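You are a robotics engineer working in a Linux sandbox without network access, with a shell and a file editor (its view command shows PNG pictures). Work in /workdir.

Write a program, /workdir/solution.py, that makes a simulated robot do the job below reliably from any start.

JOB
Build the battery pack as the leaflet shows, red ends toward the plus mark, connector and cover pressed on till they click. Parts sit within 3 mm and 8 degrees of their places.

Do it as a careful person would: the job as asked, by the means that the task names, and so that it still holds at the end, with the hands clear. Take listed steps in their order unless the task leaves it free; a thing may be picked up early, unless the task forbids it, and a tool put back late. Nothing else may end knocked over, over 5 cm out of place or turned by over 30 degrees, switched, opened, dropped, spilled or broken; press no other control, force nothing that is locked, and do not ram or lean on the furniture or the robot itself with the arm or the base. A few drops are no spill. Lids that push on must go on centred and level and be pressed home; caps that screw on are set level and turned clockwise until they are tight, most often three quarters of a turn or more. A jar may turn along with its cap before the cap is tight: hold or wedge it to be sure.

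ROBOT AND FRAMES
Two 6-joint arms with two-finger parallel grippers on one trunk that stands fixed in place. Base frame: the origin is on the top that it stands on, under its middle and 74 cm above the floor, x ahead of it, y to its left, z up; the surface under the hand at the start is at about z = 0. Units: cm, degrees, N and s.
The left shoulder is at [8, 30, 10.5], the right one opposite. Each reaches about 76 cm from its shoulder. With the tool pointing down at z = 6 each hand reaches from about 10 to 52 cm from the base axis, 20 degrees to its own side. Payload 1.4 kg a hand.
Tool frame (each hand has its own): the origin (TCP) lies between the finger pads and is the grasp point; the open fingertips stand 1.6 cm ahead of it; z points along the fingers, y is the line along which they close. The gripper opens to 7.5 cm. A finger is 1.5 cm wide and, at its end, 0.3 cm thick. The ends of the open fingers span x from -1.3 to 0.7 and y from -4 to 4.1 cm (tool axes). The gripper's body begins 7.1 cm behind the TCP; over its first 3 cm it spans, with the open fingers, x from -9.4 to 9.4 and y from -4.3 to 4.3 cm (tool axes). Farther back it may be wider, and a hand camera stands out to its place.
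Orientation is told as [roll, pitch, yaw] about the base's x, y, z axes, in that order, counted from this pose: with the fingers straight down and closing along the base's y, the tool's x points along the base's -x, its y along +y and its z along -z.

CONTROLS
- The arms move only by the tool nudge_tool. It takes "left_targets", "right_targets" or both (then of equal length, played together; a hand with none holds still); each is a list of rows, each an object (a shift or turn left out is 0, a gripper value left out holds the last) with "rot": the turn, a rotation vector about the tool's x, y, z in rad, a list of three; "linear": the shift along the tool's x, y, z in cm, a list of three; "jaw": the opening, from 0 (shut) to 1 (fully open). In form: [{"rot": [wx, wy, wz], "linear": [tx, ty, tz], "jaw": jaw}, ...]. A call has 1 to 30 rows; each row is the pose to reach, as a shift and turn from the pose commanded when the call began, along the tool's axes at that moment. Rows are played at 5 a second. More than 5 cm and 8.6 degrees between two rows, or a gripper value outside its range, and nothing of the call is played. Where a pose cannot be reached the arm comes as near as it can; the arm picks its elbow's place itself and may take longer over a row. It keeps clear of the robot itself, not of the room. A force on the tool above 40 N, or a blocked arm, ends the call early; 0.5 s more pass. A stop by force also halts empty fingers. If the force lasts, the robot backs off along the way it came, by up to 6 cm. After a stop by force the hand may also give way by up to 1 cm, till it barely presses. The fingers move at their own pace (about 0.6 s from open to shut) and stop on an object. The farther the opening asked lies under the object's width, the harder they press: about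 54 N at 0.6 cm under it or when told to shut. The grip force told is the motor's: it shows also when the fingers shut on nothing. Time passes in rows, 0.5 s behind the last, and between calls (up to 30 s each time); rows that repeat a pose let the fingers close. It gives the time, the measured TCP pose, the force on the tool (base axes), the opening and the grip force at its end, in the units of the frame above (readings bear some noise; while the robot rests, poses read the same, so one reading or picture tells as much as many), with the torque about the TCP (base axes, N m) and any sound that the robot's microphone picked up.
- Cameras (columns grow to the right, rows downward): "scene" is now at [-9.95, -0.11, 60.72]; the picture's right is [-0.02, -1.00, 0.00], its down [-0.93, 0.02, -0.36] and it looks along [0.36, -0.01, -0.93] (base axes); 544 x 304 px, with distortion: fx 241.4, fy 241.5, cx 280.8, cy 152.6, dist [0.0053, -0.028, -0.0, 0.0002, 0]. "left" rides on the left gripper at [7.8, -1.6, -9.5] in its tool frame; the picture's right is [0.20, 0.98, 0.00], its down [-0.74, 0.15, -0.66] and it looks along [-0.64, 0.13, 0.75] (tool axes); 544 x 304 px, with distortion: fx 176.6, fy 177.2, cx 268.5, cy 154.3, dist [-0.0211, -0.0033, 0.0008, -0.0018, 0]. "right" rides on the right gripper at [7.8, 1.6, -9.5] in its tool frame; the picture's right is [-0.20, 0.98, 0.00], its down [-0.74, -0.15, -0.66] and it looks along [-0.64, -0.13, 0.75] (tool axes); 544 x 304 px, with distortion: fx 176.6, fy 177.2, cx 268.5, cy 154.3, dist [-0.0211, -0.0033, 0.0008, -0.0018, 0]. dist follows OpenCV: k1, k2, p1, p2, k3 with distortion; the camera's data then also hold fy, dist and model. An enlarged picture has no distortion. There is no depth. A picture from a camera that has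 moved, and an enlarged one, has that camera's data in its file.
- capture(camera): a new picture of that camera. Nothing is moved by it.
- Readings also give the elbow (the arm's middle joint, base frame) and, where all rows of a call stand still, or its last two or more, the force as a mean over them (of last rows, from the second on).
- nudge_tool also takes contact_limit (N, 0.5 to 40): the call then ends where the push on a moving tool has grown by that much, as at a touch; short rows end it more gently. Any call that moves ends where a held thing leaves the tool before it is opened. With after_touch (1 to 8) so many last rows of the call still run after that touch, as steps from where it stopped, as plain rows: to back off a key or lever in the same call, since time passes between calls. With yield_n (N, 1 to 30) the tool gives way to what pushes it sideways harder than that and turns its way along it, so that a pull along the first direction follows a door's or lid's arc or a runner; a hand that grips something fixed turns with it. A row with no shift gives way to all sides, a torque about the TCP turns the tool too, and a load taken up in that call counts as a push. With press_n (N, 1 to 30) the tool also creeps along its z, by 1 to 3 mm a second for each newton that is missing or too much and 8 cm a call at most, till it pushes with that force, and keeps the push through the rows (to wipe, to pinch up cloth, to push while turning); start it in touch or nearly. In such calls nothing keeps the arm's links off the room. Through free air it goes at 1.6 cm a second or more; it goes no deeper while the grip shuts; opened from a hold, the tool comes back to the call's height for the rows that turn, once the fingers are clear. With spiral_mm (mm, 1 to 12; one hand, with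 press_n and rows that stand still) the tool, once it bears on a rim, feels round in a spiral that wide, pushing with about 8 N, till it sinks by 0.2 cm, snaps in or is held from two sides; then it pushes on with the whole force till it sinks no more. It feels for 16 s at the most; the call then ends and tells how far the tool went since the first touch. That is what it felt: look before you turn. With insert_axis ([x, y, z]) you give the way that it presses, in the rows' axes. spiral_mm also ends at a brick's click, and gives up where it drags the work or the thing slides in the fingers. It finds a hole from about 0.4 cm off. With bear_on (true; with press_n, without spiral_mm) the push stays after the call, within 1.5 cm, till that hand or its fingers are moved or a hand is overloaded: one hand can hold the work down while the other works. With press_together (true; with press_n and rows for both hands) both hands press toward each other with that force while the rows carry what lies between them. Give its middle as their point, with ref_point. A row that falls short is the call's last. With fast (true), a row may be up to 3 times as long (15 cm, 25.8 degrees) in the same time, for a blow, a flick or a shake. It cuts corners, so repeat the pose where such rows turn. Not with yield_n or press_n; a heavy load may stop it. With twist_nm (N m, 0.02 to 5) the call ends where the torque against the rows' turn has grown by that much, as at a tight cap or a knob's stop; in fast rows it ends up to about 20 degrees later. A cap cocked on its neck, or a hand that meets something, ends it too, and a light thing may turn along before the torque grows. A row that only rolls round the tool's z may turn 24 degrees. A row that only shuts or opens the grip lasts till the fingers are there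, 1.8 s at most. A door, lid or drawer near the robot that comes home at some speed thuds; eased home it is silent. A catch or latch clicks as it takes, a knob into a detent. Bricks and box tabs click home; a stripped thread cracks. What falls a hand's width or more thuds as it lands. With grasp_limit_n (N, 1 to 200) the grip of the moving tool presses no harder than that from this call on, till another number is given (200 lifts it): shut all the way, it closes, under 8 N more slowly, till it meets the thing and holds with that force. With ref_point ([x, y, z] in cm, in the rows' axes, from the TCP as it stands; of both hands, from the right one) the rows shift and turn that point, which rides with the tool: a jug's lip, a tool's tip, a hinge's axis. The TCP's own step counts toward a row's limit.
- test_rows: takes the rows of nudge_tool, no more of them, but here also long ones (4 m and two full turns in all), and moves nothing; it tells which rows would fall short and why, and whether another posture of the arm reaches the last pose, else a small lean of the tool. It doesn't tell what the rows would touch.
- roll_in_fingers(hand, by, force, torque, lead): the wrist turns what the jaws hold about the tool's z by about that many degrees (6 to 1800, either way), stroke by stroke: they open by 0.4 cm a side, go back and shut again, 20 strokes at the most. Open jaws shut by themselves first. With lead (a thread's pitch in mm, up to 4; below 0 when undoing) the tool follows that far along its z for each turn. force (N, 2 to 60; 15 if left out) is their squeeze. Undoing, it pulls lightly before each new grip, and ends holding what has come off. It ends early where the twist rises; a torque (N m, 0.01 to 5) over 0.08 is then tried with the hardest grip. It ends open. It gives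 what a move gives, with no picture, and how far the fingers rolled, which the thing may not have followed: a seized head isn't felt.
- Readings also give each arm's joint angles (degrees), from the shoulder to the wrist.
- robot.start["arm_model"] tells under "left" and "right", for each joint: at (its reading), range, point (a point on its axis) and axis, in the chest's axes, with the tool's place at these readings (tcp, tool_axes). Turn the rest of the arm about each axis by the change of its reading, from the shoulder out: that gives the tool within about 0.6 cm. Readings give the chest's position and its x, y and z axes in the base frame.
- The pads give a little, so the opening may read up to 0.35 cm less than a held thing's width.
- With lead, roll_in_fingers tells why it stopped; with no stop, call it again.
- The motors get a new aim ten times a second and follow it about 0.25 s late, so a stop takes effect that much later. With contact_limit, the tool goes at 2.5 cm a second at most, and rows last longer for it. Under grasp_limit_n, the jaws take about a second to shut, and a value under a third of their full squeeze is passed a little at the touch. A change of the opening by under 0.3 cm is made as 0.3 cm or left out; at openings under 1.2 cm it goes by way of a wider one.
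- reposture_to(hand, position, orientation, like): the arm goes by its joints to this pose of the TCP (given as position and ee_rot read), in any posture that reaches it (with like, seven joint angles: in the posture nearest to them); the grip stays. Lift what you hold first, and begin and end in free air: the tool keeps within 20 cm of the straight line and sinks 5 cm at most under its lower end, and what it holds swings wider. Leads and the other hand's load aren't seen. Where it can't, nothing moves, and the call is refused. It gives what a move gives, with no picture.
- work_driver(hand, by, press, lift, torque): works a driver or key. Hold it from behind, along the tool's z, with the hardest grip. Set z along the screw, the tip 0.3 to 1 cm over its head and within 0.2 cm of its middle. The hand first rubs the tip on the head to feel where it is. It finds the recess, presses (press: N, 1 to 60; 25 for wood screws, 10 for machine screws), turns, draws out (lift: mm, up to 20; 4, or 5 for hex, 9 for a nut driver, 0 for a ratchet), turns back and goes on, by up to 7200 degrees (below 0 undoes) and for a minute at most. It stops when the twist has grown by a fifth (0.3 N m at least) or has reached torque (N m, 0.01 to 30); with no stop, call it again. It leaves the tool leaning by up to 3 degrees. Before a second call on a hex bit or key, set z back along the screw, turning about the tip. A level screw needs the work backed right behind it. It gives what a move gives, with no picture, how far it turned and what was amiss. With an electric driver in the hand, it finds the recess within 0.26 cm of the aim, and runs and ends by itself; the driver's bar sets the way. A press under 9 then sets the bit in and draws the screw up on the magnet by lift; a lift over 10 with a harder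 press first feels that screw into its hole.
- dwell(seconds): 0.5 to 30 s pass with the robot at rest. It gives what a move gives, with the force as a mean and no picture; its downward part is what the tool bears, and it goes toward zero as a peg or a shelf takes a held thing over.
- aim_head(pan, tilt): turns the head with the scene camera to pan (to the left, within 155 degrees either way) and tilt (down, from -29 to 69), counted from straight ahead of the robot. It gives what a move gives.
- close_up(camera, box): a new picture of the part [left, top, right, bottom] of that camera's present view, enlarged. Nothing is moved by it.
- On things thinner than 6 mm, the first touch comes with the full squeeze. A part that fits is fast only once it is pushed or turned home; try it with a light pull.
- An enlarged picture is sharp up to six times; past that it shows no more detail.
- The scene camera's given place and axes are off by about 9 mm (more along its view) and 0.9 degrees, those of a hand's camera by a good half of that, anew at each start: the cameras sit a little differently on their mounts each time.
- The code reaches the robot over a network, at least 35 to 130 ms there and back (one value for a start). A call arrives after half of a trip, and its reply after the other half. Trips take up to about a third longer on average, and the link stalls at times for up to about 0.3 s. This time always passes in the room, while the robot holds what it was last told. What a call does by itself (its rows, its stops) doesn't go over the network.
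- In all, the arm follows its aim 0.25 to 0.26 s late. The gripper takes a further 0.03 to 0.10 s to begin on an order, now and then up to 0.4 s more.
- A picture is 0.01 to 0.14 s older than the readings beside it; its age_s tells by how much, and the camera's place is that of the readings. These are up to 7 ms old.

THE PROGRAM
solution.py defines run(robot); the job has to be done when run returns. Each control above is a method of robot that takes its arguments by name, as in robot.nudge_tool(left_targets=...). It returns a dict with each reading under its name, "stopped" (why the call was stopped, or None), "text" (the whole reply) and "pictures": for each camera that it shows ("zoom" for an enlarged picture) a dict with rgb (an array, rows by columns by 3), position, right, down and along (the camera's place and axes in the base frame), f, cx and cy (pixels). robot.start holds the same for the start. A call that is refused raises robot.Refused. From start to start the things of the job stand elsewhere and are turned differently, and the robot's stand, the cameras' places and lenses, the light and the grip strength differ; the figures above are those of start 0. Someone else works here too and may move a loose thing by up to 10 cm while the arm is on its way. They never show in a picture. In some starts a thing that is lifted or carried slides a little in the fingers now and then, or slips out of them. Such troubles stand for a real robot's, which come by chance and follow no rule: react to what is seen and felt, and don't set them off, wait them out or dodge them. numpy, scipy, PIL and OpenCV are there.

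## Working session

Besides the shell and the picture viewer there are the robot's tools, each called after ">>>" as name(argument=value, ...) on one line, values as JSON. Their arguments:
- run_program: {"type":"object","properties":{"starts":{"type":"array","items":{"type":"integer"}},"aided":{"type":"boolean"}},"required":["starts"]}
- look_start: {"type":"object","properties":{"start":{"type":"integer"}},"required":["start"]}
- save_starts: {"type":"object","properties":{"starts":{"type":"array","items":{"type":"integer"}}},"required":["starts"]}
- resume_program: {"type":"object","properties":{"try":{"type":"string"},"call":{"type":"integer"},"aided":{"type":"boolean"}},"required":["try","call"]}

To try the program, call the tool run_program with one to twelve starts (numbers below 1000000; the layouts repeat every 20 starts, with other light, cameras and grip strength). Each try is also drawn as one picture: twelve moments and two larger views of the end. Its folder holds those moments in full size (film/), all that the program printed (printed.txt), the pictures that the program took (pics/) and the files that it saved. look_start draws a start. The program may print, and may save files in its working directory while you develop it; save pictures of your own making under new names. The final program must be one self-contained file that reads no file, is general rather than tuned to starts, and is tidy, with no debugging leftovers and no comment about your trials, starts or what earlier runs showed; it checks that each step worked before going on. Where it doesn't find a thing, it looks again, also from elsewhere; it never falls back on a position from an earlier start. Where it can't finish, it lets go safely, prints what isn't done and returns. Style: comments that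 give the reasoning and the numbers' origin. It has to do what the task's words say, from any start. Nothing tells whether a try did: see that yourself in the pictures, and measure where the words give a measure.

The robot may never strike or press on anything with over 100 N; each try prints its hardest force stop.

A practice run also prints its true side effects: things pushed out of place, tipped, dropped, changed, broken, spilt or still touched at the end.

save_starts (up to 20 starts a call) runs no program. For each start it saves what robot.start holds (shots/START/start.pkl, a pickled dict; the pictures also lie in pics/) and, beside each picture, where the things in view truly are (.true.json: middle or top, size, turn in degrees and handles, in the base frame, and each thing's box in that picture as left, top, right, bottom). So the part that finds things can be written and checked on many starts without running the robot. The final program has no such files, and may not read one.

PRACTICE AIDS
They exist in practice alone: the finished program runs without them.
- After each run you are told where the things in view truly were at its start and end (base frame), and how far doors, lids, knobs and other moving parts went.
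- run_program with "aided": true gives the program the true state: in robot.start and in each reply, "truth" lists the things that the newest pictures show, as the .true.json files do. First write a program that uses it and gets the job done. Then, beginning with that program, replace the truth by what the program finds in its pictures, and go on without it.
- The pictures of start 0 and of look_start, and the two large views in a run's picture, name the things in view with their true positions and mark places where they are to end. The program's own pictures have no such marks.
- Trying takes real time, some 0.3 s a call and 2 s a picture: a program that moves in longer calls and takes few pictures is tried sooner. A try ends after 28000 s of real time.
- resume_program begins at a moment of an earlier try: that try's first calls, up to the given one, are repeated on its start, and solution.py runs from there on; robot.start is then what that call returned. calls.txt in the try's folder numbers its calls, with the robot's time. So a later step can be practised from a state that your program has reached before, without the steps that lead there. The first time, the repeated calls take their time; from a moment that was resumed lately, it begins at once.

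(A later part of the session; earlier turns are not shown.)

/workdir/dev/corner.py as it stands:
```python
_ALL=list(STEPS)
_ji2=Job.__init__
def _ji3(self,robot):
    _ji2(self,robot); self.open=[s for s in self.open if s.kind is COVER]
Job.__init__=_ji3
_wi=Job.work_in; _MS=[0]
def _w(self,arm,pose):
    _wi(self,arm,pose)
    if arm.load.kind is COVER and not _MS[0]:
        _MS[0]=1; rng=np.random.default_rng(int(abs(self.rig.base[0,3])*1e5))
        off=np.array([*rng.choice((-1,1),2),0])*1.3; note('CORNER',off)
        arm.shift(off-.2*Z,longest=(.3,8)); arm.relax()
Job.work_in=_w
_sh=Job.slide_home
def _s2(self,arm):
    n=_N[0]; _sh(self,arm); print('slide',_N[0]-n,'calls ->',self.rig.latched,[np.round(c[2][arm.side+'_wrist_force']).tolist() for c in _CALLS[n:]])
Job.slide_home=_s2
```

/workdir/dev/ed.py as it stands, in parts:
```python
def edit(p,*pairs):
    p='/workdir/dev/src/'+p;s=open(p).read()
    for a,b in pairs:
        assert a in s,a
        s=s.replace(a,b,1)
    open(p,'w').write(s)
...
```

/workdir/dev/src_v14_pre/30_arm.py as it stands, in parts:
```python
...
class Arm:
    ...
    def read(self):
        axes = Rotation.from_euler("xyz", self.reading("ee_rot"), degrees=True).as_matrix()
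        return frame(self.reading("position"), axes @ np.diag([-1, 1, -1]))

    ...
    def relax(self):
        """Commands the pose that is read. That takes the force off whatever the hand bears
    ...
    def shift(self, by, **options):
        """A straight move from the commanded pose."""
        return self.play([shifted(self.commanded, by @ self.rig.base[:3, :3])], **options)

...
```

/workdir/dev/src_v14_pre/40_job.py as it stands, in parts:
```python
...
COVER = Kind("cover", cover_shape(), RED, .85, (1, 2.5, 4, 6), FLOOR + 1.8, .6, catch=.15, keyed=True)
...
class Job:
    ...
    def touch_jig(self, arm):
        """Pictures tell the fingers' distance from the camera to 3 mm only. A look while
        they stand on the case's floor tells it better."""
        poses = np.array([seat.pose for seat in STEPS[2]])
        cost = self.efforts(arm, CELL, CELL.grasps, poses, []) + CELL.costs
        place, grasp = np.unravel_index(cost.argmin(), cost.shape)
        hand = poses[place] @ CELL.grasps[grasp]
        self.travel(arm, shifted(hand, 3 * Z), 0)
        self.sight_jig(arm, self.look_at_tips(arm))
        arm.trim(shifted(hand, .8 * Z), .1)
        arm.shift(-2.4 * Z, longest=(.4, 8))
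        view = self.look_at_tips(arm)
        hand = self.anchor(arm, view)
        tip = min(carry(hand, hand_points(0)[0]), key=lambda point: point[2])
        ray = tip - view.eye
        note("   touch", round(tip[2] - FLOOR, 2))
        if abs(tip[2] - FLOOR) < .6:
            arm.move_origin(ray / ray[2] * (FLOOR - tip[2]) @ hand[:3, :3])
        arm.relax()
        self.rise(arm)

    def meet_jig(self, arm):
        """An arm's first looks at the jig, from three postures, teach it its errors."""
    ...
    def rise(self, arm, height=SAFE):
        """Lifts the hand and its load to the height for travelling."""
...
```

>>> run_program(starts=[8100,8101,8102,8103,8104,8105,8106,8107,8108,8109,8110,8111])

```text
start 8100: the program crashed; ended at 0 s after 0 calls; force stops 0; side effects: none; picture: runs/082_start8100/film.png
truly, at the start (base frame, cm): battery cell middle [15.9, 22.5, 1.5], turned 90.0 degrees; battery cell middle [15.9, 17.9, 1.5], turned 90.0 degrees; battery cell middle [15.9, 13.3, 1.5], turned 90.0 degrees; battery cell middle [15.9, 8.7, 1.5], turned 90.0 degrees; battery cell middle [15.9, 4.1, 1.5], turned 90.0 degrees; battery cell middle [15.4, -2.8, 1.4], turned 92.0 degrees; blue contact plate middle [15.9, -16.9, 1.4], turned -90.0 degrees; white contact plate middle [15.9, -6.5, 1.4], turned -90.0 degrees; white contact plate middle [15.9, -22.1, 1.4], turned -90.0 degrees; red contact plate middle [15.9, -11.7, 1.4], turned -90.0 degrees; protection board middle [0.6, -16.3, 0.9], turned 78.0 degrees; battery connector middle [36.0, -4.7, 0.8], turned -18.0 degrees; battery cover middle [38.2, 11.1, 0.6], turned -87.0 degrees; lid hinge middle [28.9, 36.0, 1.4], turned 0.0 degrees; lid hinge middle [28.9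, 41.0, 1.4], turned 0.0 degrees; flat battery middle [37.4, 46.0, 1.3], turned -90.0 degrees
truly, at the end (base frame, cm): battery cell middle [15.9, 22.5, 1.5], turned 90.0 degrees; battery cell middle [15.9, 17.9, 1.5], turned 90.0 degrees; battery cell middle [15.9, 13.3, 1.5], turned 90.0 degrees; battery cell middle [15.9, 8.7, 1.5], turned 90.0 degrees; battery cell middle [15.9, 4.1, 1.5], turned 90.0 degrees; battery cell middle [15.4, -2.8, 1.4], turned 92.0 degrees; blue contact plate middle [15.9, -16.9, 1.4], turned -90.0 degrees; white contact plate middle [15.9, -6.5, 1.4], turned -90.0 degrees; white contact plate middle [15.9, -22.1, 1.4], turned -90.0 degrees; red contact plate middle [15.9, -11.7, 1.4], turned -90.0 degrees; protection board middle [0.6, -16.3, 0.9], turned 78.0 degrees; battery connector middle [36.0, -4.7, 0.8], turned -18.0 degrees; battery cover middle [38.2, 11.1, 0.6], turned -87.0 degrees; lid hinge middle [28.9, 36.0, 1.4], turned 0.0 degrees; lid hinge middle [28.9, 41.0, 1.4], turned 0.0 degrees; flat battery middle [37.4, 46.0, 1.3], turned -90.0 degrees
Traceback (most recent call last):
  File "solution.py", line 2204, in <module>
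    _sh=Job.slide_home
        ^^^^^^^^^^^^^^
AttributeError: type object 'Job' has no attribute 'slide_home'

start 8101: the program crashed; ended at 0 s after 0 calls; force stops 0; side effects: none; picture: runs/082_start8101/film.png
truly, at the start (base frame, cm): battery cell middle [25.9, 22.5, 1.5], turned 90.0 degrees; battery cell middle [25.9, 17.9, 1.5], turned 90.0 degrees; battery cell middle [25.9, 13.3, 1.5], turned 90.0 degrees; battery cell middle [25.9, 8.7, 1.5], turned 90.0 degrees; battery cell middle [25.9, 4.1, 1.5], turned 90.0 degrees; battery cell middle [25.9, -0.5, 1.5], turned 90.0 degrees; blue contact plate middle [25.9, -16.9, 1.4], turned -90.0 degrees; white contact plate middle [25.9, -6.5, 1.4], turned -90.0 degrees; white contact plate middle [25.9, -22.1, 1.4], turned -90.0 degrees; red contact plate middle [25.9, -11.7, 1.4], turned -90.0 degrees; protection board middle [43.1, -19.0, 0.9], turned -109.0 degrees; battery connector middle [43.5, 13.5, 0.8], turned -179.0 degrees; battery cover middle [50.0, 9.8, 0.6], turned -92.0 degrees; lid hinge middle [38.9, 36.0, 1.4], turned 0.0 degrees; coin cell middle [31.4, 33.0, 1.0], turned -90.0 degrees; lid hinge middle [38.9, 41.0, 1.4], turned 0.0 degrees
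truly, at the end (base frame, cm): battery cell middle [25.9, 22.5, 1.5], turned 90.0 degrees; battery cell middle [25.9, 17.9, 1.5], turned 90.0 degrees; battery cell middle [25.9, 13.3, 1.5], turned 90.0 degrees; battery cell middle [25.9, 8.7, 1.5], turned 90.0 degrees; battery cell middle [25.9, 4.1, 1.5], turned 90.0 degrees; battery cell middle [25.9, -0.5, 1.5], turned 90.0 degrees; blue contact plate middle [25.9, -16.9, 1.4], turned -90.0 degrees; white contact plate middle [25.9, -6.5, 1.4], turned -90.0 degrees; white contact plate middle [25.9, -22.1, 1.4], turned -90.0 degrees; red contact plate middle [25.9, -11.7, 1.4], turned -90.0 degrees; protection board middle [43.1, -19.0, 0.9], turned -109.0 degrees; battery connector middle [43.5, 13.5, 0.8], turned -179.0 degrees; battery cover middle [50.0, 9.8, 0.6], turned -92.0 degrees; lid hinge middle [38.9, 36.0, 1.4], turned 0.0 degrees; coin cell middle [31.4, 33.0, 1.0], turned -90.0 degrees; lid hinge middle [38.9, 41.0, 1.4], turned 0.0 degrees
Traceback (most recent call last):
  File "solution.py", line 2204, in <module>
    _sh=Job.slide_home
        ^^^^^^^^^^^^^^
AttributeError: type object 'Job' has no attribute 'slide_home'

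start 8102: the program crashed; ended at 0 s after 0 calls; force stops 0; side effects: none; picture: runs/082_start8102/film.png
truly, at the start (base frame, cm): battery cell middle [25.9, 27.5, 1.5], turned 90.0 degrees; battery cell middle [25.9, 22.9, 1.5], turned 90.0 degrees; battery cell middle [25.9, 18.3, 1.5], turned 90.0 degrees; battery cell middle [25.9, 13.7, 1.5], turned 90.0 degrees; battery cell middle [25.9, 9.1, 1.5], turned 90.0 degrees; battery cell middle [26.2, 2.2, 1.4], turned 90.0 degrees; blue contact plate middle [25.9, -11.9, 1.4], turned -90.0 degrees; white contact plate middle [25.9, -17.1, 1.4], turned -90.0 degrees; red contact plate middle [25.9, -6.7, 1.4], turned -90.0 degrees; protection board middle [37.7, -15.1, 0.9], turned 0.0 degrees; battery connector middle [51.6, -5.5, 0.8], turned -139.0 degrees; battery cover middle [48.5, 14.1, 0.6], turned -82.0 degrees; lid hinge middle [38.9, 41.0, 1.4], turned 0.0 degrees; coin cell middle [31.4, 38.0, 1.0], turned -90.0 degrees; port board middle [31.4, 43.5, 1.3], turned -90.0 degrees; lid hinge middle [38.9, 46.0, 1.4], turned 0.0 degrees
truly, at the end (base frame, cm): battery cell middle [25.9, 27.5, 1.5], turned 90.0 degrees; battery cell middle [25.9, 22.9, 1.5], turned 90.0 degrees; battery cell middle [25.9, 18.3, 1.5], turned 90.0 degrees; battery cell middle [25.9, 13.7, 1.5], turned 90.0 degrees; battery cell middle [25.9, 9.1, 1.5], turned 90.0 degrees; battery cell middle [26.2, 2.2, 1.4], turned 90.0 degrees; blue contact plate middle [25.9, -11.9, 1.4], turned -90.0 degrees; white contact plate middle [25.9, -17.1, 1.4], turned -90.0 degrees; red contact plate middle [25.9, -6.7, 1.4], turned -90.0 degrees; protection board middle [37.7, -15.1, 0.9], turned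 0.0 degrees; battery connector middle [51.6, -5.5, 0.8], turned -139.0 degrees; battery cover middle [48.5, 14.1, 0.6], turned -82.0 degrees; lid hinge middle [38.9, 41.0, 1.4], turned 0.0 degrees; coin cell middle [31.4, 38.0, 1.0], turned -90.0 degrees; port board middle [31.4, 43.5, 1.3], turned -90.0 degrees; lid hinge middle [38.9, 46.0, 1.4], turned 0.0 degrees
Traceback (most recent call last):
  File "solution.py", line 2204, in <module>
    _sh=Job.slide_home
        ^^^^^^^^^^^^^^
AttributeError: type object 'Job' has no attribute 'slide_home'

start 8103: the program crashed; ended at 0 s after 0 calls; force stops 0; side effects: none; picture: runs/082_start8103/film.png
truly, at the start (base frame, cm): battery cell middle [25.9, 22.5, 1.5], turned 90.0 degrees; battery cell middle [25.9, 17.9, 1.5], turned 90.0 degrees; battery cell middle [25.9, 13.3, 1.5], turned 90.0 degrees; battery cell middle [25.9, 8.7, 1.5], turned 90.0 degrees; battery cell middle [25.9, 4.1, 1.5], turned 90.0 degrees; battery cell middle [25.9, -0.5, 1.5], turned 90.0 degrees; blue contact plate middle [25.9, -16.9, 1.4], turned -90.0 degrees; white contact plate middle [25.9, -6.5, 1.4], turned -90.0 degrees; white contact plate middle [25.9, -22.1, 1.4], turned -90.0 degrees; red contact plate middle [25.9, -11.7, 1.4], turned -90.0 degrees; protection board middle [36.6, -27.7, 0.9], turned -44.0 degrees; battery connector middle [35.3, -18.3, 0.8], turned 131.0 degrees; battery cover middle [47.6, 3.3, 0.6], turned -91.0 degrees; lid hinge middle [38.9, 36.0, 1.4], turned 0.0 degrees; coin cell middle [31.4, 33.0, 1.0], turned -90.0 degrees; lid hinge middle [38.9, 41.0, 1.4], turned 0.0 degrees
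truly, at the end (base frame, cm): battery cell middle [25.9, 22.5, 1.5], turned 90.0 degrees; battery cell middle [25.9, 17.9, 1.5], turned 90.0 degrees; battery cell middle [25.9, 13.3, 1.5], turned 90.0 degrees; battery cell middle [25.9, 8.7, 1.5], turned 90.0 degrees; battery cell middle [25.9, 4.1, 1.5], turned 90.0 degrees; battery cell middle [25.9, -0.5, 1.5], turned 90.0 degrees; blue contact plate middle [25.9, -16.9, 1.4], turned -90.0 degrees; white contact plate middle [25.9, -6.5, 1.4], turned -90.0 degrees; white contact plate middle [25.9, -22.1, 1.4], turned -90.0 degrees; red contact plate middle [25.9, -11.7, 1.4], turned -90.0 degrees; protection board middle [36.6, -27.7, 0.9], turned -44.0 degrees; battery connector middle [35.3, -18.3, 0.8], turned 131.0 degrees; battery cover middle [47.6, 3.3, 0.6], turned -91.0 degrees; lid hinge middle [38.9, 36.0, 1.4], turned 0.0 degrees; coin cell middle [31.4, 33.0, 1.0], turned -90.0 degrees; lid hinge middle [38.9, 41.0, 1.4], turned 0.0 degrees
Traceback (most recent call last):
  File "solution.py", line 2204, in <module>
    _sh=Job.slide_home
        ^^^^^^^^^^^^^^
AttributeError: type object 'Job' has no attribute 'slide_home'

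start 8104: the program crashed; ended at 0 s after 0 calls; force stops 0; side effects: none; picture: runs/082_start8104/film.png
truly, at the start (base frame, cm): battery cell middle [25.9, 22.5, 1.5], turned 90.0 degrees; battery cell middle [25.9, 17.9, 1.5], turned 90.0 degrees; battery cell middle [25.9, 13.3, 1.5], turned 90.0 degrees; battery cell middle [25.9, 8.7, 1.5], turned 90.0 degrees; battery cell middle [25.9, 4.1, 1.5], turned 90.0 degrees; battery cell middle [26.0, -2.7, 1.4], turned 91.0 degrees; blue contact plate middle [25.9, -16.9, 1.4], turned -90.0 degrees; white contact plate middle [25.9, -6.5, 1.4], turned -90.0 degrees; white contact plate middle [25.9, -22.1, 1.4], turned -90.0 degrees; red contact plate middle [25.9, -11.7, 1.4], turned -90.0 degrees; protection board middle [30.1, -30.4, 0.9], turned -137.0 degrees; battery connector middle [43.8, -20.3, 0.8], turned 152.0 degrees; battery cover middle [47.7, 15.3, 0.6], turned -85.0 degrees; lid hinge middle [38.9, 36.0, 1.4], turned 0.0 degrees; coin cell middle [31.4, 33.0, 1.0], turned -90.0 degrees; lid hinge middle [38.9, 41.0, 1.4], turned 0.0 degrees
truly, at the end (base frame, cm): battery cell middle [25.9, 22.5, 1.5], turned 90.0 degrees; battery cell middle [25.9, 17.9, 1.5], turned 90.0 degrees; battery cell middle [25.9, 13.3, 1.5], turned 90.0 degrees; battery cell middle [25.9, 8.7, 1.5], turned 90.0 degrees; battery cell middle [25.9, 4.1, 1.5], turned 90.0 degrees; battery cell middle [26.0, -2.7, 1.4], turned 91.0 degrees; blue contact plate middle [25.9, -16.9, 1.4], turned -90.0 degrees; white contact plate middle [25.9, -6.5, 1.4], turned -90.0 degrees; white contact plate middle [25.9, -22.1, 1.4], turned -90.0 degrees; red contact plate middle [25.9, -11.7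, 1.4], turned -90.0 degrees; protection board middle [30.1, -30.4, 0.9], turned -137.0 degrees; battery connector middle [43.8, -20.3, 0.8], turned 152.0 degrees; battery cover middle [47.7, 15.3, 0.6], turned -85.0 degrees; lid hinge middle [38.9, 36.0, 1.4], turned 0.0 degrees; coin cell middle [31.4, 33.0, 1.0], turned -90.0 degrees; lid hinge middle [38.9, 41.0, 1.4], turned 0.0 degrees
Traceback (most recent call last):
  File "solution.py", line 2204, in <module>
    _sh=Job.slide_home
        ^^^^^^^^^^^^^^
AttributeError: type object 'Job' has no attribute 'slide_home'

start 8105: the program crashed; ended at 0 s after 0 calls; force stops 0; side effects: none; picture: runs/082_start8105/film.png
truly, at the start (base frame, cm): battery cell middle [25.9, 27.5, 1.5], turned 90.0 degrees; battery cell middle [25.9, 22.9, 1.5], turned 90.0 degrees; battery cell middle [25.9, 18.3, 1.5], turned 90.0 degrees; battery cell middle [25.9, 13.7, 1.5], turned 90.0 degrees; battery cell middle [25.9, 9.1, 1.5], turned 90.0 degrees; battery cell middle [25.5, 4.5, 1.5], turned 90.0 degrees; blue contact plate middle [25.9, -11.9, 1.4], turned -90.0 degrees; white contact plate middle [25.9, -1.5, 1.4], turned -90.0 degrees; white contact plate middle [25.9, -17.1, 1.4], turned -90.0 degrees; red contact plate middle [25.9, -6.7, 1.4], turned -90.0 degrees; protection board middle [42.7, -18.4, 0.9], turned 102.0 degrees; battery connector middle [35.9, -18.4, 0.8], turned -87.0 degrees; battery cover middle [47.6, 18.2, 0.6], turned -85.0 degrees; lid hinge middle [38.9, 41.0, 1.4], turned 0.0 degrees; coin cell middle [31.4, 38.0, 1.0], turned -90.0 degrees; port board middle [31.4, 43.5, 1.3], turned -90.0 degrees
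truly, at the end (base frame, cm): battery cell middle [25.9, 27.5, 1.5], turned 90.0 degrees; battery cell middle [25.9, 22.9, 1.5], turned 90.0 degrees; battery cell middle [25.9, 18.3, 1.5], turned 90.0 degrees; battery cell middle [25.9, 13.7, 1.5], turned 90.0 degrees; battery cell middle [25.9, 9.1, 1.5], turned 90.0 degrees; battery cell middle [25.5, 4.5, 1.5], turned 90.0 degrees; blue contact plate middle [25.9, -11.9, 1.4], turned -90.0 degrees; white contact plate middle [25.9, -1.5, 1.4], turned -90.0 degrees; white contact plate middle [25.9, -17.1, 1.4], turned -90.0 degrees; red contact plate middle [25.9, -6.7, 1.4], turned -90.0 degrees; protection board middle [42.7, -18.4, 0.9], turned 102.0 degrees; battery connector middle [35.9, -18.4, 0.8], turned -87.0 degrees; battery cover middle [47.6, 18.2, 0.6], turned -85.0 degrees; lid hinge middle [38.9, 41.0, 1.4], turned 0.0 degrees; coin cell middle [31.4, 38.0, 1.0], turned -90.0 degrees; port board middle [31.4, 43.5, 1.3], turned -90.0 degrees
Traceback (most recent call last):
  File "solution.py", line 2204, in <module>
    _sh=Job.slide_home
        ^^^^^^^^^^^^^^
AttributeError: type object 'Job' has no attribute 'slide_home'

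start 8106: the program crashed; ended at 0 s after 0 calls; force stops 0; side effects: none; picture: runs/082_start8106/film.png
truly, at the start (base frame, cm): battery cell middle [25.9, 27.5, 1.5], turned 90.0 degrees; battery cell middle [25.9, 22.9, 1.5], turned 90.0 degrees; battery cell middle [25.9, 18.3, 1.5], turned 90.0 degrees; battery cell middle [25.9, 13.7, 1.5], turned 90.0 degrees; battery cell middle [25.9, 9.1, 1.5], turned 90.0 degrees; battery cell middle [25.9, 4.5, 1.5], turned 90.0 degrees; blue contact plate middle [25.9, -11.9, 1.4], turned -90.0 degrees; white contact plate middle [25.9, -17.1, 1.4], turned -90.0 degrees; protection board middle [42.8, -21.6, 0.9], turned -32.0 degrees; battery connector middle [32.9, -23.0, 0.8], turned -138.0 degrees; battery cover middle [47.7, 19.5, 0.6], turned -81.0 degrees; lid hinge middle [38.9, 41.0, 1.4], turned 0.0 degrees; coin cell middle [31.4, 38.0, 1.0], turned -90.0 degrees; port board middle [31.4, 43.5, 1.3], turned -90.0 degrees; lid hinge middle [38.9, 46.0, 1.4], turned 0.0 degrees; memory stick middle [24.6, 44.8, 1.0], turned -90.0 degrees
truly, at the end (base frame, cm): battery cell middle [25.9, 27.5, 1.5], turned 90.0 degrees; battery cell middle [25.9, 22.9, 1.5], turned 90.0 degrees; battery cell middle [25.9, 18.3, 1.5], turned 90.0 degrees; battery cell middle [25.9, 13.7, 1.5], turned 90.0 degrees; battery cell middle [25.9, 9.1, 1.5], turned 90.0 degrees; battery cell middle [25.9, 4.5, 1.5], turned 90.0 degrees; blue contact plate middle [25.9, -11.9, 1.4], turned -90.0 degrees; white contact plate middle [25.9, -17.1, 1.4], turned -90.0 degrees; protection board middle [42.8, -21.6, 0.9], turned -32.0 degrees; battery connector middle [32.9, -23.0, 0.8], turned -138.0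 degrees; battery cover middle [47.7, 19.5, 0.6], turned -81.0 degrees; lid hinge middle [38.9, 41.0, 1.4], turned 0.0 degrees; coin cell middle [31.4, 38.0, 1.0], turned -90.0 degrees; port board middle [31.4, 43.5, 1.3], turned -90.0 degrees; lid hinge middle [38.9, 46.0, 1.4], turned 0.0 degrees; memory stick middle [24.6, 44.8, 1.0], turned -90.0 degrees
Traceback (most recent call last):
  File "solution.py", line 2204, in <module>
    _sh=Job.slide_home
        ^^^^^^^^^^^^^^
AttributeError: type object 'Job' has no attribute 'slide_home'

start 8107: the program crashed; ended at 0 s after 0 calls; force stops 0; side effects: none; picture: runs/082_start8107/film.png
truly, at the start (base frame, cm): battery cell middle [25.9, 12.5, 1.5], turned 90.0 degrees; battery cell middle [25.9, 7.9, 1.5], turned 90.0 degrees; battery cell middle [25.9, 3.3, 1.5], turned 90.0 degrees; battery cell middle [25.9, -1.3, 1.5], turned 90.0 degrees; battery cell middle [25.9, -5.9, 1.5], turned 90.0 degrees; battery cell middle [25.9, -10.5, 1.5], turned 90.0 degrees; blue contact plate middle [25.9, -26.9, 1.4], turned -90.0 degrees; white contact plate middle [25.9, -16.5, 1.4], turned -90.0 degrees; white contact plate middle [25.9, -32.1, 1.4], turned -90.0 degrees; red contact plate middle [25.9, -21.7, 1.4], turned -90.0 degrees; protection board middle [40.0, -38.7, 0.9], turned 41.0 degrees; battery connector middle [17.6, -11.9, 0.8], turned -51.0 degrees; battery cover middle [46.9, 5.7, 0.6], turned -80.0 degrees; lid hinge middle [38.9, 31.0, 1.4], turned 0.0 degrees; lid hinge middle [38.9, 26.0, 1.4], turned 0.0 degrees; speaker middle [38.9, 37.3, 1.4], turned -90.0 degrees
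truly, at the end (base frame, cm): battery cell middle [25.9, 12.5, 1.5], turned 90.0 degrees; battery cell middle [25.9, 7.9, 1.5], turned 90.0 degrees; battery cell middle [25.9, 3.3, 1.5], turned 90.0 degrees; battery cell middle [25.9, -1.3, 1.5], turned 90.0 degrees; battery cell middle [25.9, -5.9, 1.5], turned 90.0 degrees; battery cell middle [25.9, -10.5, 1.5], turned 90.0 degrees; blue contact plate middle [25.9, -26.9, 1.4], turned -90.0 degrees; white contact plate middle [25.9, -16.5, 1.4], turned -90.0 degrees; white contact plate middle [25.9, -32.1, 1.4], turned -90.0 degrees; red contact plate middle [25.9, -21.7, 1.4], turned -90.0 degrees; protection board middle [40.0, -38.7, 0.9], turned 41.0 degrees; battery connector middle [17.6, -11.9, 0.8], turned -51.0 degrees; battery cover middle [46.9, 5.7, 0.6], turned -80.0 degrees; lid hinge middle [38.9, 31.0, 1.4], turned 0.0 degrees; lid hinge middle [38.9, 26.0, 1.4], turned 0.0 degrees; speaker middle [38.9, 37.3, 1.4], turned -90.0 degrees
Traceback (most recent call last):
  File "solution.py", line 2204, in <module>
    _sh=Job.slide_home
        ^^^^^^^^^^^^^^
AttributeError: type object 'Job' has no attribute 'slide_home'

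start 8108: the program crashed; ended at 0 s after 0 calls; force stops 0; side effects: none; picture: runs/082_start8108/film.png
truly, at the start (base frame, cm): battery cell middle [25.9, 12.5, 1.5], turned 90.0 degrees; battery cell middle [25.9, 7.9, 1.5], turned 90.0 degrees; battery cell middle [25.9, 3.3, 1.5], turned 90.0 degrees; battery cell middle [25.9, -1.3, 1.5], turned 90.0 degrees; battery cell middle [25.9, -5.9, 1.5], turned 90.0 degrees; battery cell middle [25.9, -10.5, 1.5], turned 90.0 degrees; blue contact plate middle [25.9, -26.9, 1.4], turned -90.0 degrees; white contact plate middle [25.9, -16.5, 1.4], turned -90.0 degrees; white contact plate middle [25.9, -32.1, 1.4], turned -90.0 degrees; red contact plate middle [25.9, -21.7, 1.4], turned -90.0 degrees; protection board middle [31.6, -39.7, 0.9], turned 166.0 degrees; battery connector middle [51.6, -22.3, 0.8], turned -7.0 degrees; battery cover middle [48.0, -5.2, 0.6], turned 82.0 degrees; lid hinge middle [38.9, 31.0, 1.4], turned 0.0 degrees; lid hinge middle [38.9, 26.0, 1.4], turned 0.0 degrees; speaker middle [38.9, 37.3, 1.4], turned -90.0 degrees
truly, at the end (base frame, cm): battery cell middle [25.9, 12.5, 1.5], turned 90.0 degrees; battery cell middle [25.9, 7.9, 1.5], turned 90.0 degrees; battery cell middle [25.9, 3.3, 1.5], turned 90.0 degrees; battery cell middle [25.9, -1.3, 1.5], turned 90.0 degrees; battery cell middle [25.9, -5.9, 1.5], turned 90.0 degrees; battery cell middle [25.9, -10.5, 1.5], turned 90.0 degrees; blue contact plate middle [25.9, -26.9, 1.4], turned -90.0 degrees; white contact plate middle [25.9, -16.5, 1.4], turned -90.0 degrees; white contact plate middle [25.9, -32.1, 1.4], turned -90.0 degrees; red contact plate middle [25.9, -21.7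, 1.4], turned -90.0 degrees; protection board middle [31.6, -39.7, 0.9], turned 166.0 degrees; battery connector middle [51.6, -22.3, 0.8], turned -7.0 degrees; battery cover middle [48.0, -5.2, 0.6], turned 82.0 degrees; lid hinge middle [38.9, 31.0, 1.4], turned 0.0 degrees; lid hinge middle [38.9, 26.0, 1.4], turned 0.0 degrees; speaker middle [38.9, 37.3, 1.4], turned -90.0 degrees
Traceback (most recent call last):
  File "solution.py", line 2204, in <module>
    _sh=Job.slide_home
        ^^^^^^^^^^^^^^
AttributeError: type object 'Job' has no attribute 'slide_home'

start 8109: the program crashed; ended at 0 s after 0 calls; force stops 0; side effects: none; picture: runs/082_start8109/film.png
truly, at the start (base frame, cm): battery cell middle [25.9, 22.5, 1.5], turned 90.0 degrees; battery cell middle [25.9, 17.9, 1.5], turned 90.0 degrees; battery cell middle [25.9, 13.3, 1.5], turned 90.0 degrees; battery cell middle [25.9, 8.7, 1.5], turned 90.0 degrees; battery cell middle [25.9, 4.1, 1.5], turned 90.0 degrees; battery cell middle [26.1, -2.3, 1.4], turned 95.0 degrees; blue contact plate middle [25.9, -16.9, 1.4], turned -90.0 degrees; white contact plate middle [25.9, -6.5, 1.4], turned -90.0 degrees; white contact plate middle [25.9, -22.1, 1.4], turned -90.0 degrees; red contact plate middle [25.9, -11.7, 1.4], turned -90.0 degrees; protection board middle [31.4, -34.9, 0.9], turned -164.0 degrees; battery connector middle [22.3, -29.6, 0.8], turned 121.0 degrees; battery cover middle [48.5, 12.8, 0.6], turned -85.0 degrees; lid hinge middle [38.9, 36.0, 1.4], turned 0.0 degrees; coin cell middle [31.4, 33.0, 1.0], turned -90.0 degrees; lid hinge middle [38.9, 41.0, 1.4], turned 0.0 degrees
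truly, at the end (base frame, cm): battery cell middle [25.9, 22.5, 1.5], turned 90.0 degrees; battery cell middle [25.9, 17.9, 1.5], turned 90.0 degrees; battery cell middle [25.9, 13.3, 1.5], turned 90.0 degrees; battery cell middle [25.9, 8.7, 1.5], turned 90.0 degrees; battery cell middle [25.9, 4.1, 1.5], turned 90.0 degrees; battery cell middle [26.1, -2.3, 1.4], turned 95.0 degrees; blue contact plate middle [25.9, -16.9, 1.4], turned -90.0 degrees; white contact plate middle [25.9, -6.5, 1.4], turned -90.0 degrees; white contact plate middle [25.9, -22.1, 1.4], turned -90.0 degrees; red contact plate middle [25.9, -11.7, 1.4], turned -90.0 degrees; protection board middle [31.4, -34.9, 0.9], turned -164.0 degrees; battery connector middle [22.3, -29.6, 0.8], turned 121.0 degrees; battery cover middle [48.5, 12.8, 0.6], turned -85.0 degrees; lid hinge middle [38.9, 36.0, 1.4], turned 0.0 degrees; coin cell middle [31.4, 33.0, 1.0], turned -90.0 degrees; lid hinge middle [38.9, 41.0, 1.4], turned 0.0 degrees
Traceback (most recent call last):
  File "solution.py", line 2204, in <module>
    _sh=Job.slide_home
        ^^^^^^^^^^^^^^
AttributeError: type object 'Job' has no attribute 'slide_home'

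start 8110: the program crashed; ended at 0 s after 0 calls; force stops 0; side effects: none; picture: runs/082_start8110/film.png
truly, at the start (base frame, cm): battery cell middle [20.9, 17.5, 1.5], turned 90.0 degrees; battery cell middle [20.9, 12.9, 1.5], turned 90.0 degrees; battery cell middle [21.3, 8.3, 1.5], turned 90.0 degrees; battery cell middle [20.9, 3.7, 1.5], turned 90.0 degrees; battery cell middle [20.9, -0.9, 1.5], turned 90.0 degrees; battery cell middle [20.9, -5.5, 1.5], turned 90.0 degrees; blue contact plate middle [20.9, -21.9, 1.4], turned -90.0 degrees; white contact plate middle [20.9, -11.5, 1.4], turned -90.0 degrees; white contact plate middle [20.9, -27.1, 1.4], turned -90.0 degrees; red contact plate middle [20.9, -16.7, 1.4], turned -90.0 degrees; protection board middle [34.1, -25.4, 0.9], turned 1.0 degrees; battery connector middle [26.9, -33.5, 0.8], turned -146.0 degrees; battery cover middle [42.2, 6.8, 0.6], turned -86.0 degrees; lid hinge middle [33.9, 31.0, 1.4], turned 0.0 degrees; lid hinge middle [33.9, 36.0, 1.4], turned 0.0 degrees; flat battery middle [42.4, 41.0, 1.3], turned -90.0 degrees
truly, at the end (base frame, cm): battery cell middle [20.9, 17.5, 1.5], turned 90.0 degrees; battery cell middle [20.9, 12.9, 1.5], turned 90.0 degrees; battery cell middle [21.3, 8.3, 1.5], turned 90.0 degrees; battery cell middle [20.9, 3.7, 1.5], turned 90.0 degrees; battery cell middle [20.9, -0.9, 1.5], turned 90.0 degrees; battery cell middle [20.9, -5.5, 1.5], turned 90.0 degrees; blue contact plate middle [20.9, -21.9, 1.4], turned -90.0 degrees; white contact plate middle [20.9, -11.5, 1.4], turned -90.0 degrees; white contact plate middle [20.9, -27.1, 1.4], turned -90.0 degrees; red contact plate middle [20.9, -16.7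, 1.4], turned -90.0 degrees; protection board middle [34.1, -25.4, 0.9], turned 1.0 degrees; battery connector middle [26.9, -33.5, 0.8], turned -146.0 degrees; battery cover middle [42.2, 6.8, 0.6], turned -86.0 degrees; lid hinge middle [33.9, 31.0, 1.4], turned 0.0 degrees; lid hinge middle [33.9, 36.0, 1.4], turned 0.0 degrees; flat battery middle [42.4, 41.0, 1.3], turned -90.0 degrees
Traceback (most recent call last):
  File "solution.py", line 2204, in <module>
    _sh=Job.slide_home
        ^^^^^^^^^^^^^^
AttributeError: type object 'Job' has no attribute 'slide_home'

start 8111: the program crashed; ended at 0 s after 0 calls; force stops 0; side effects: none; picture: runs/082_start8111/film.png
truly, at the start (base frame, cm): battery cell middle [20.9, 22.5, 1.5], turned 90.0 degrees; battery cell middle [20.9, 17.9, 1.5], turned 90.0 degrees; battery cell middle [20.9, 13.3, 1.5], turned 90.0 degrees; battery cell middle [20.9, 8.7, 1.5], turned 90.0 degrees; battery cell middle [20.9, 4.1, 1.5], turned 90.0 degrees; battery cell middle [20.9, -0.5, 1.5], turned 90.0 degrees; blue contact plate middle [20.9, -16.9, 1.4], turned -90.0 degrees; white contact plate middle [20.9, -6.5, 1.4], turned -90.0 degrees; white contact plate middle [20.9, -22.1, 1.4], turned -90.0 degrees; red contact plate middle [20.9, -11.7, 1.4], turned -90.0 degrees; protection board middle [36.1, -25.2, 0.9], turned -128.0 degrees; battery connector middle [27.6, -33.5, 0.8], turned -140.0 degrees; battery cover middle [42.9, 9.9, 0.6], turned -93.0 degrees; lid hinge middle [33.9, 36.0, 1.4], turned 0.0 degrees; lid hinge middle [33.9, 41.0, 1.4], turned 0.0 degrees; coin cell middle [26.4, 33.0, 1.0], turned -90.0 degrees
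truly, at the end (base frame, cm): battery cell middle [20.9, 22.5, 1.5], turned 90.0 degrees; battery cell middle [20.9, 17.9, 1.5], turned 90.0 degrees; battery cell middle [20.9, 13.3, 1.5], turned 90.0 degrees; battery cell middle [20.9, 8.7, 1.5], turned 90.0 degrees; battery cell middle [20.9, 4.1, 1.5], turned 90.0 degrees; battery cell middle [20.9, -0.5, 1.5], turned 90.0 degrees; blue contact plate middle [20.9, -16.9, 1.4], turned -90.0 degrees; white contact plate middle [20.9, -6.5, 1.4], turned -90.0 degrees; white contact plate middle [20.9, -22.1, 1.4], turned -90.0 degrees; red contact plate middle [20.9, -11.7, 1.4], turned -90.0 degrees; protection board middle [36.1, -25.2, 0.9], turned -128.0 degrees; battery connector middle [27.6, -33.5, 0.8], turned -140.0 degrees; battery cover middle [42.9, 9.9, 0.6], turned -93.0 degrees; lid hinge middle [33.9, 36.0, 1.4], turned 0.0 degrees; lid hinge middle [33.9, 41.0, 1.4], turned 0.0 degrees; coin cell middle [26.4, 33.0, 1.0], turned -90.0 degrees
Traceback (most recent call last):
  File "solution.py", line 2204, in <module>
    _sh=Job.slide_home
        ^^^^^^^^^^^^^^
AttributeError: type object 'Job' has no attribute 'slide_home'
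```

```bash
cd /workdir && rm -rf dev/src_v14_pre && grep -n -A18 "def press_home" dev/src/40_job.py && python3 - <<'E'
exec(open('/workdir/dev/ed.py').read())
edit('40_job.py',('''        self.rise(arm)
        return self.rig.latched
''','''        if part.kind is COVER and not self.rig.latched:
            self.slide_home(arm)
        self.rise(arm)
        return self.rig.latched

    def slide_home(self, arm):
        """The cover has 0.2 cm of play to each side, and its catch takes only near the middle
        of that. So the fingertips bear on it with about 12 N and slide it along the case,
        to and fro, till the catch is heard."""
        arm.shift(-3 * Z, longest=(.25, 8))
        for way in np.repeat((-1, 1, -1), (3, 6, 3)):
            if self.rig.latched:
                break
            arm.shift(way * Y, longest=(.35, 8))
        arm.relax()
'''))
E
diff dev/src_v13/40_job.py dev/src/40_job.py; ./mk.sh dev/corner.py && echo built
```

```text
703:    def press_home(self, part):
704-        """Presses on the part's middle; true once its catch is heard. Through a grip the
705-        bending wrist would prise it up again, and on a single point it would tip; so the
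706-        fingertips stand on it, a little apart."""
707-        arm, hand = self.poise(part, .4 * part.kind.width)
708-        for _ in range(16):
709-            # Catches take at 24 N at the most; the robot stops itself at 40 N.
710-            if self.rig.latched or arm.reading("wrist_force")[2] > 30:
711-                break
712-            drift = np.clip(between(hand, arm.hand)[:3], -.2, .2) * (1, 1, 0)
713-            arm.shift(-.7 * Z - drift, longest=(.25, 8))
714-            note("   press", between(hand, arm.hand), arm.reading("wrist_force"))
715-        arm.relax()
716-        self.rise(arm)
717-        return self.rig.latched
718-
719-    def place(self, arm, seat, pose, grasp):
720-        part = arm.load
721-        self.rig.latched = False
715a716,717
>         if part.kind is COVER and not self.rig.latched:
>             self.slide_home(arm)
717a720,730
> 
>     def slide_home(self, arm):
>         """The cover has 0.2 cm of play to each side, and its catch takes only near the middle
>         of that. So the fingertips bear on it with about 12 N and slide it along the case,
>         to and fro, till the catch is heard."""
>         arm.shift(-3 * Z, longest=(.25, 8))
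>         for way in np.repeat((-1, 1, -1), (3, 6, 3)):
>             if self.rig.latched:
>                 break
>             arm.shift(way * Y, longest=(.35, 8))
>         arm.relax()
built
```

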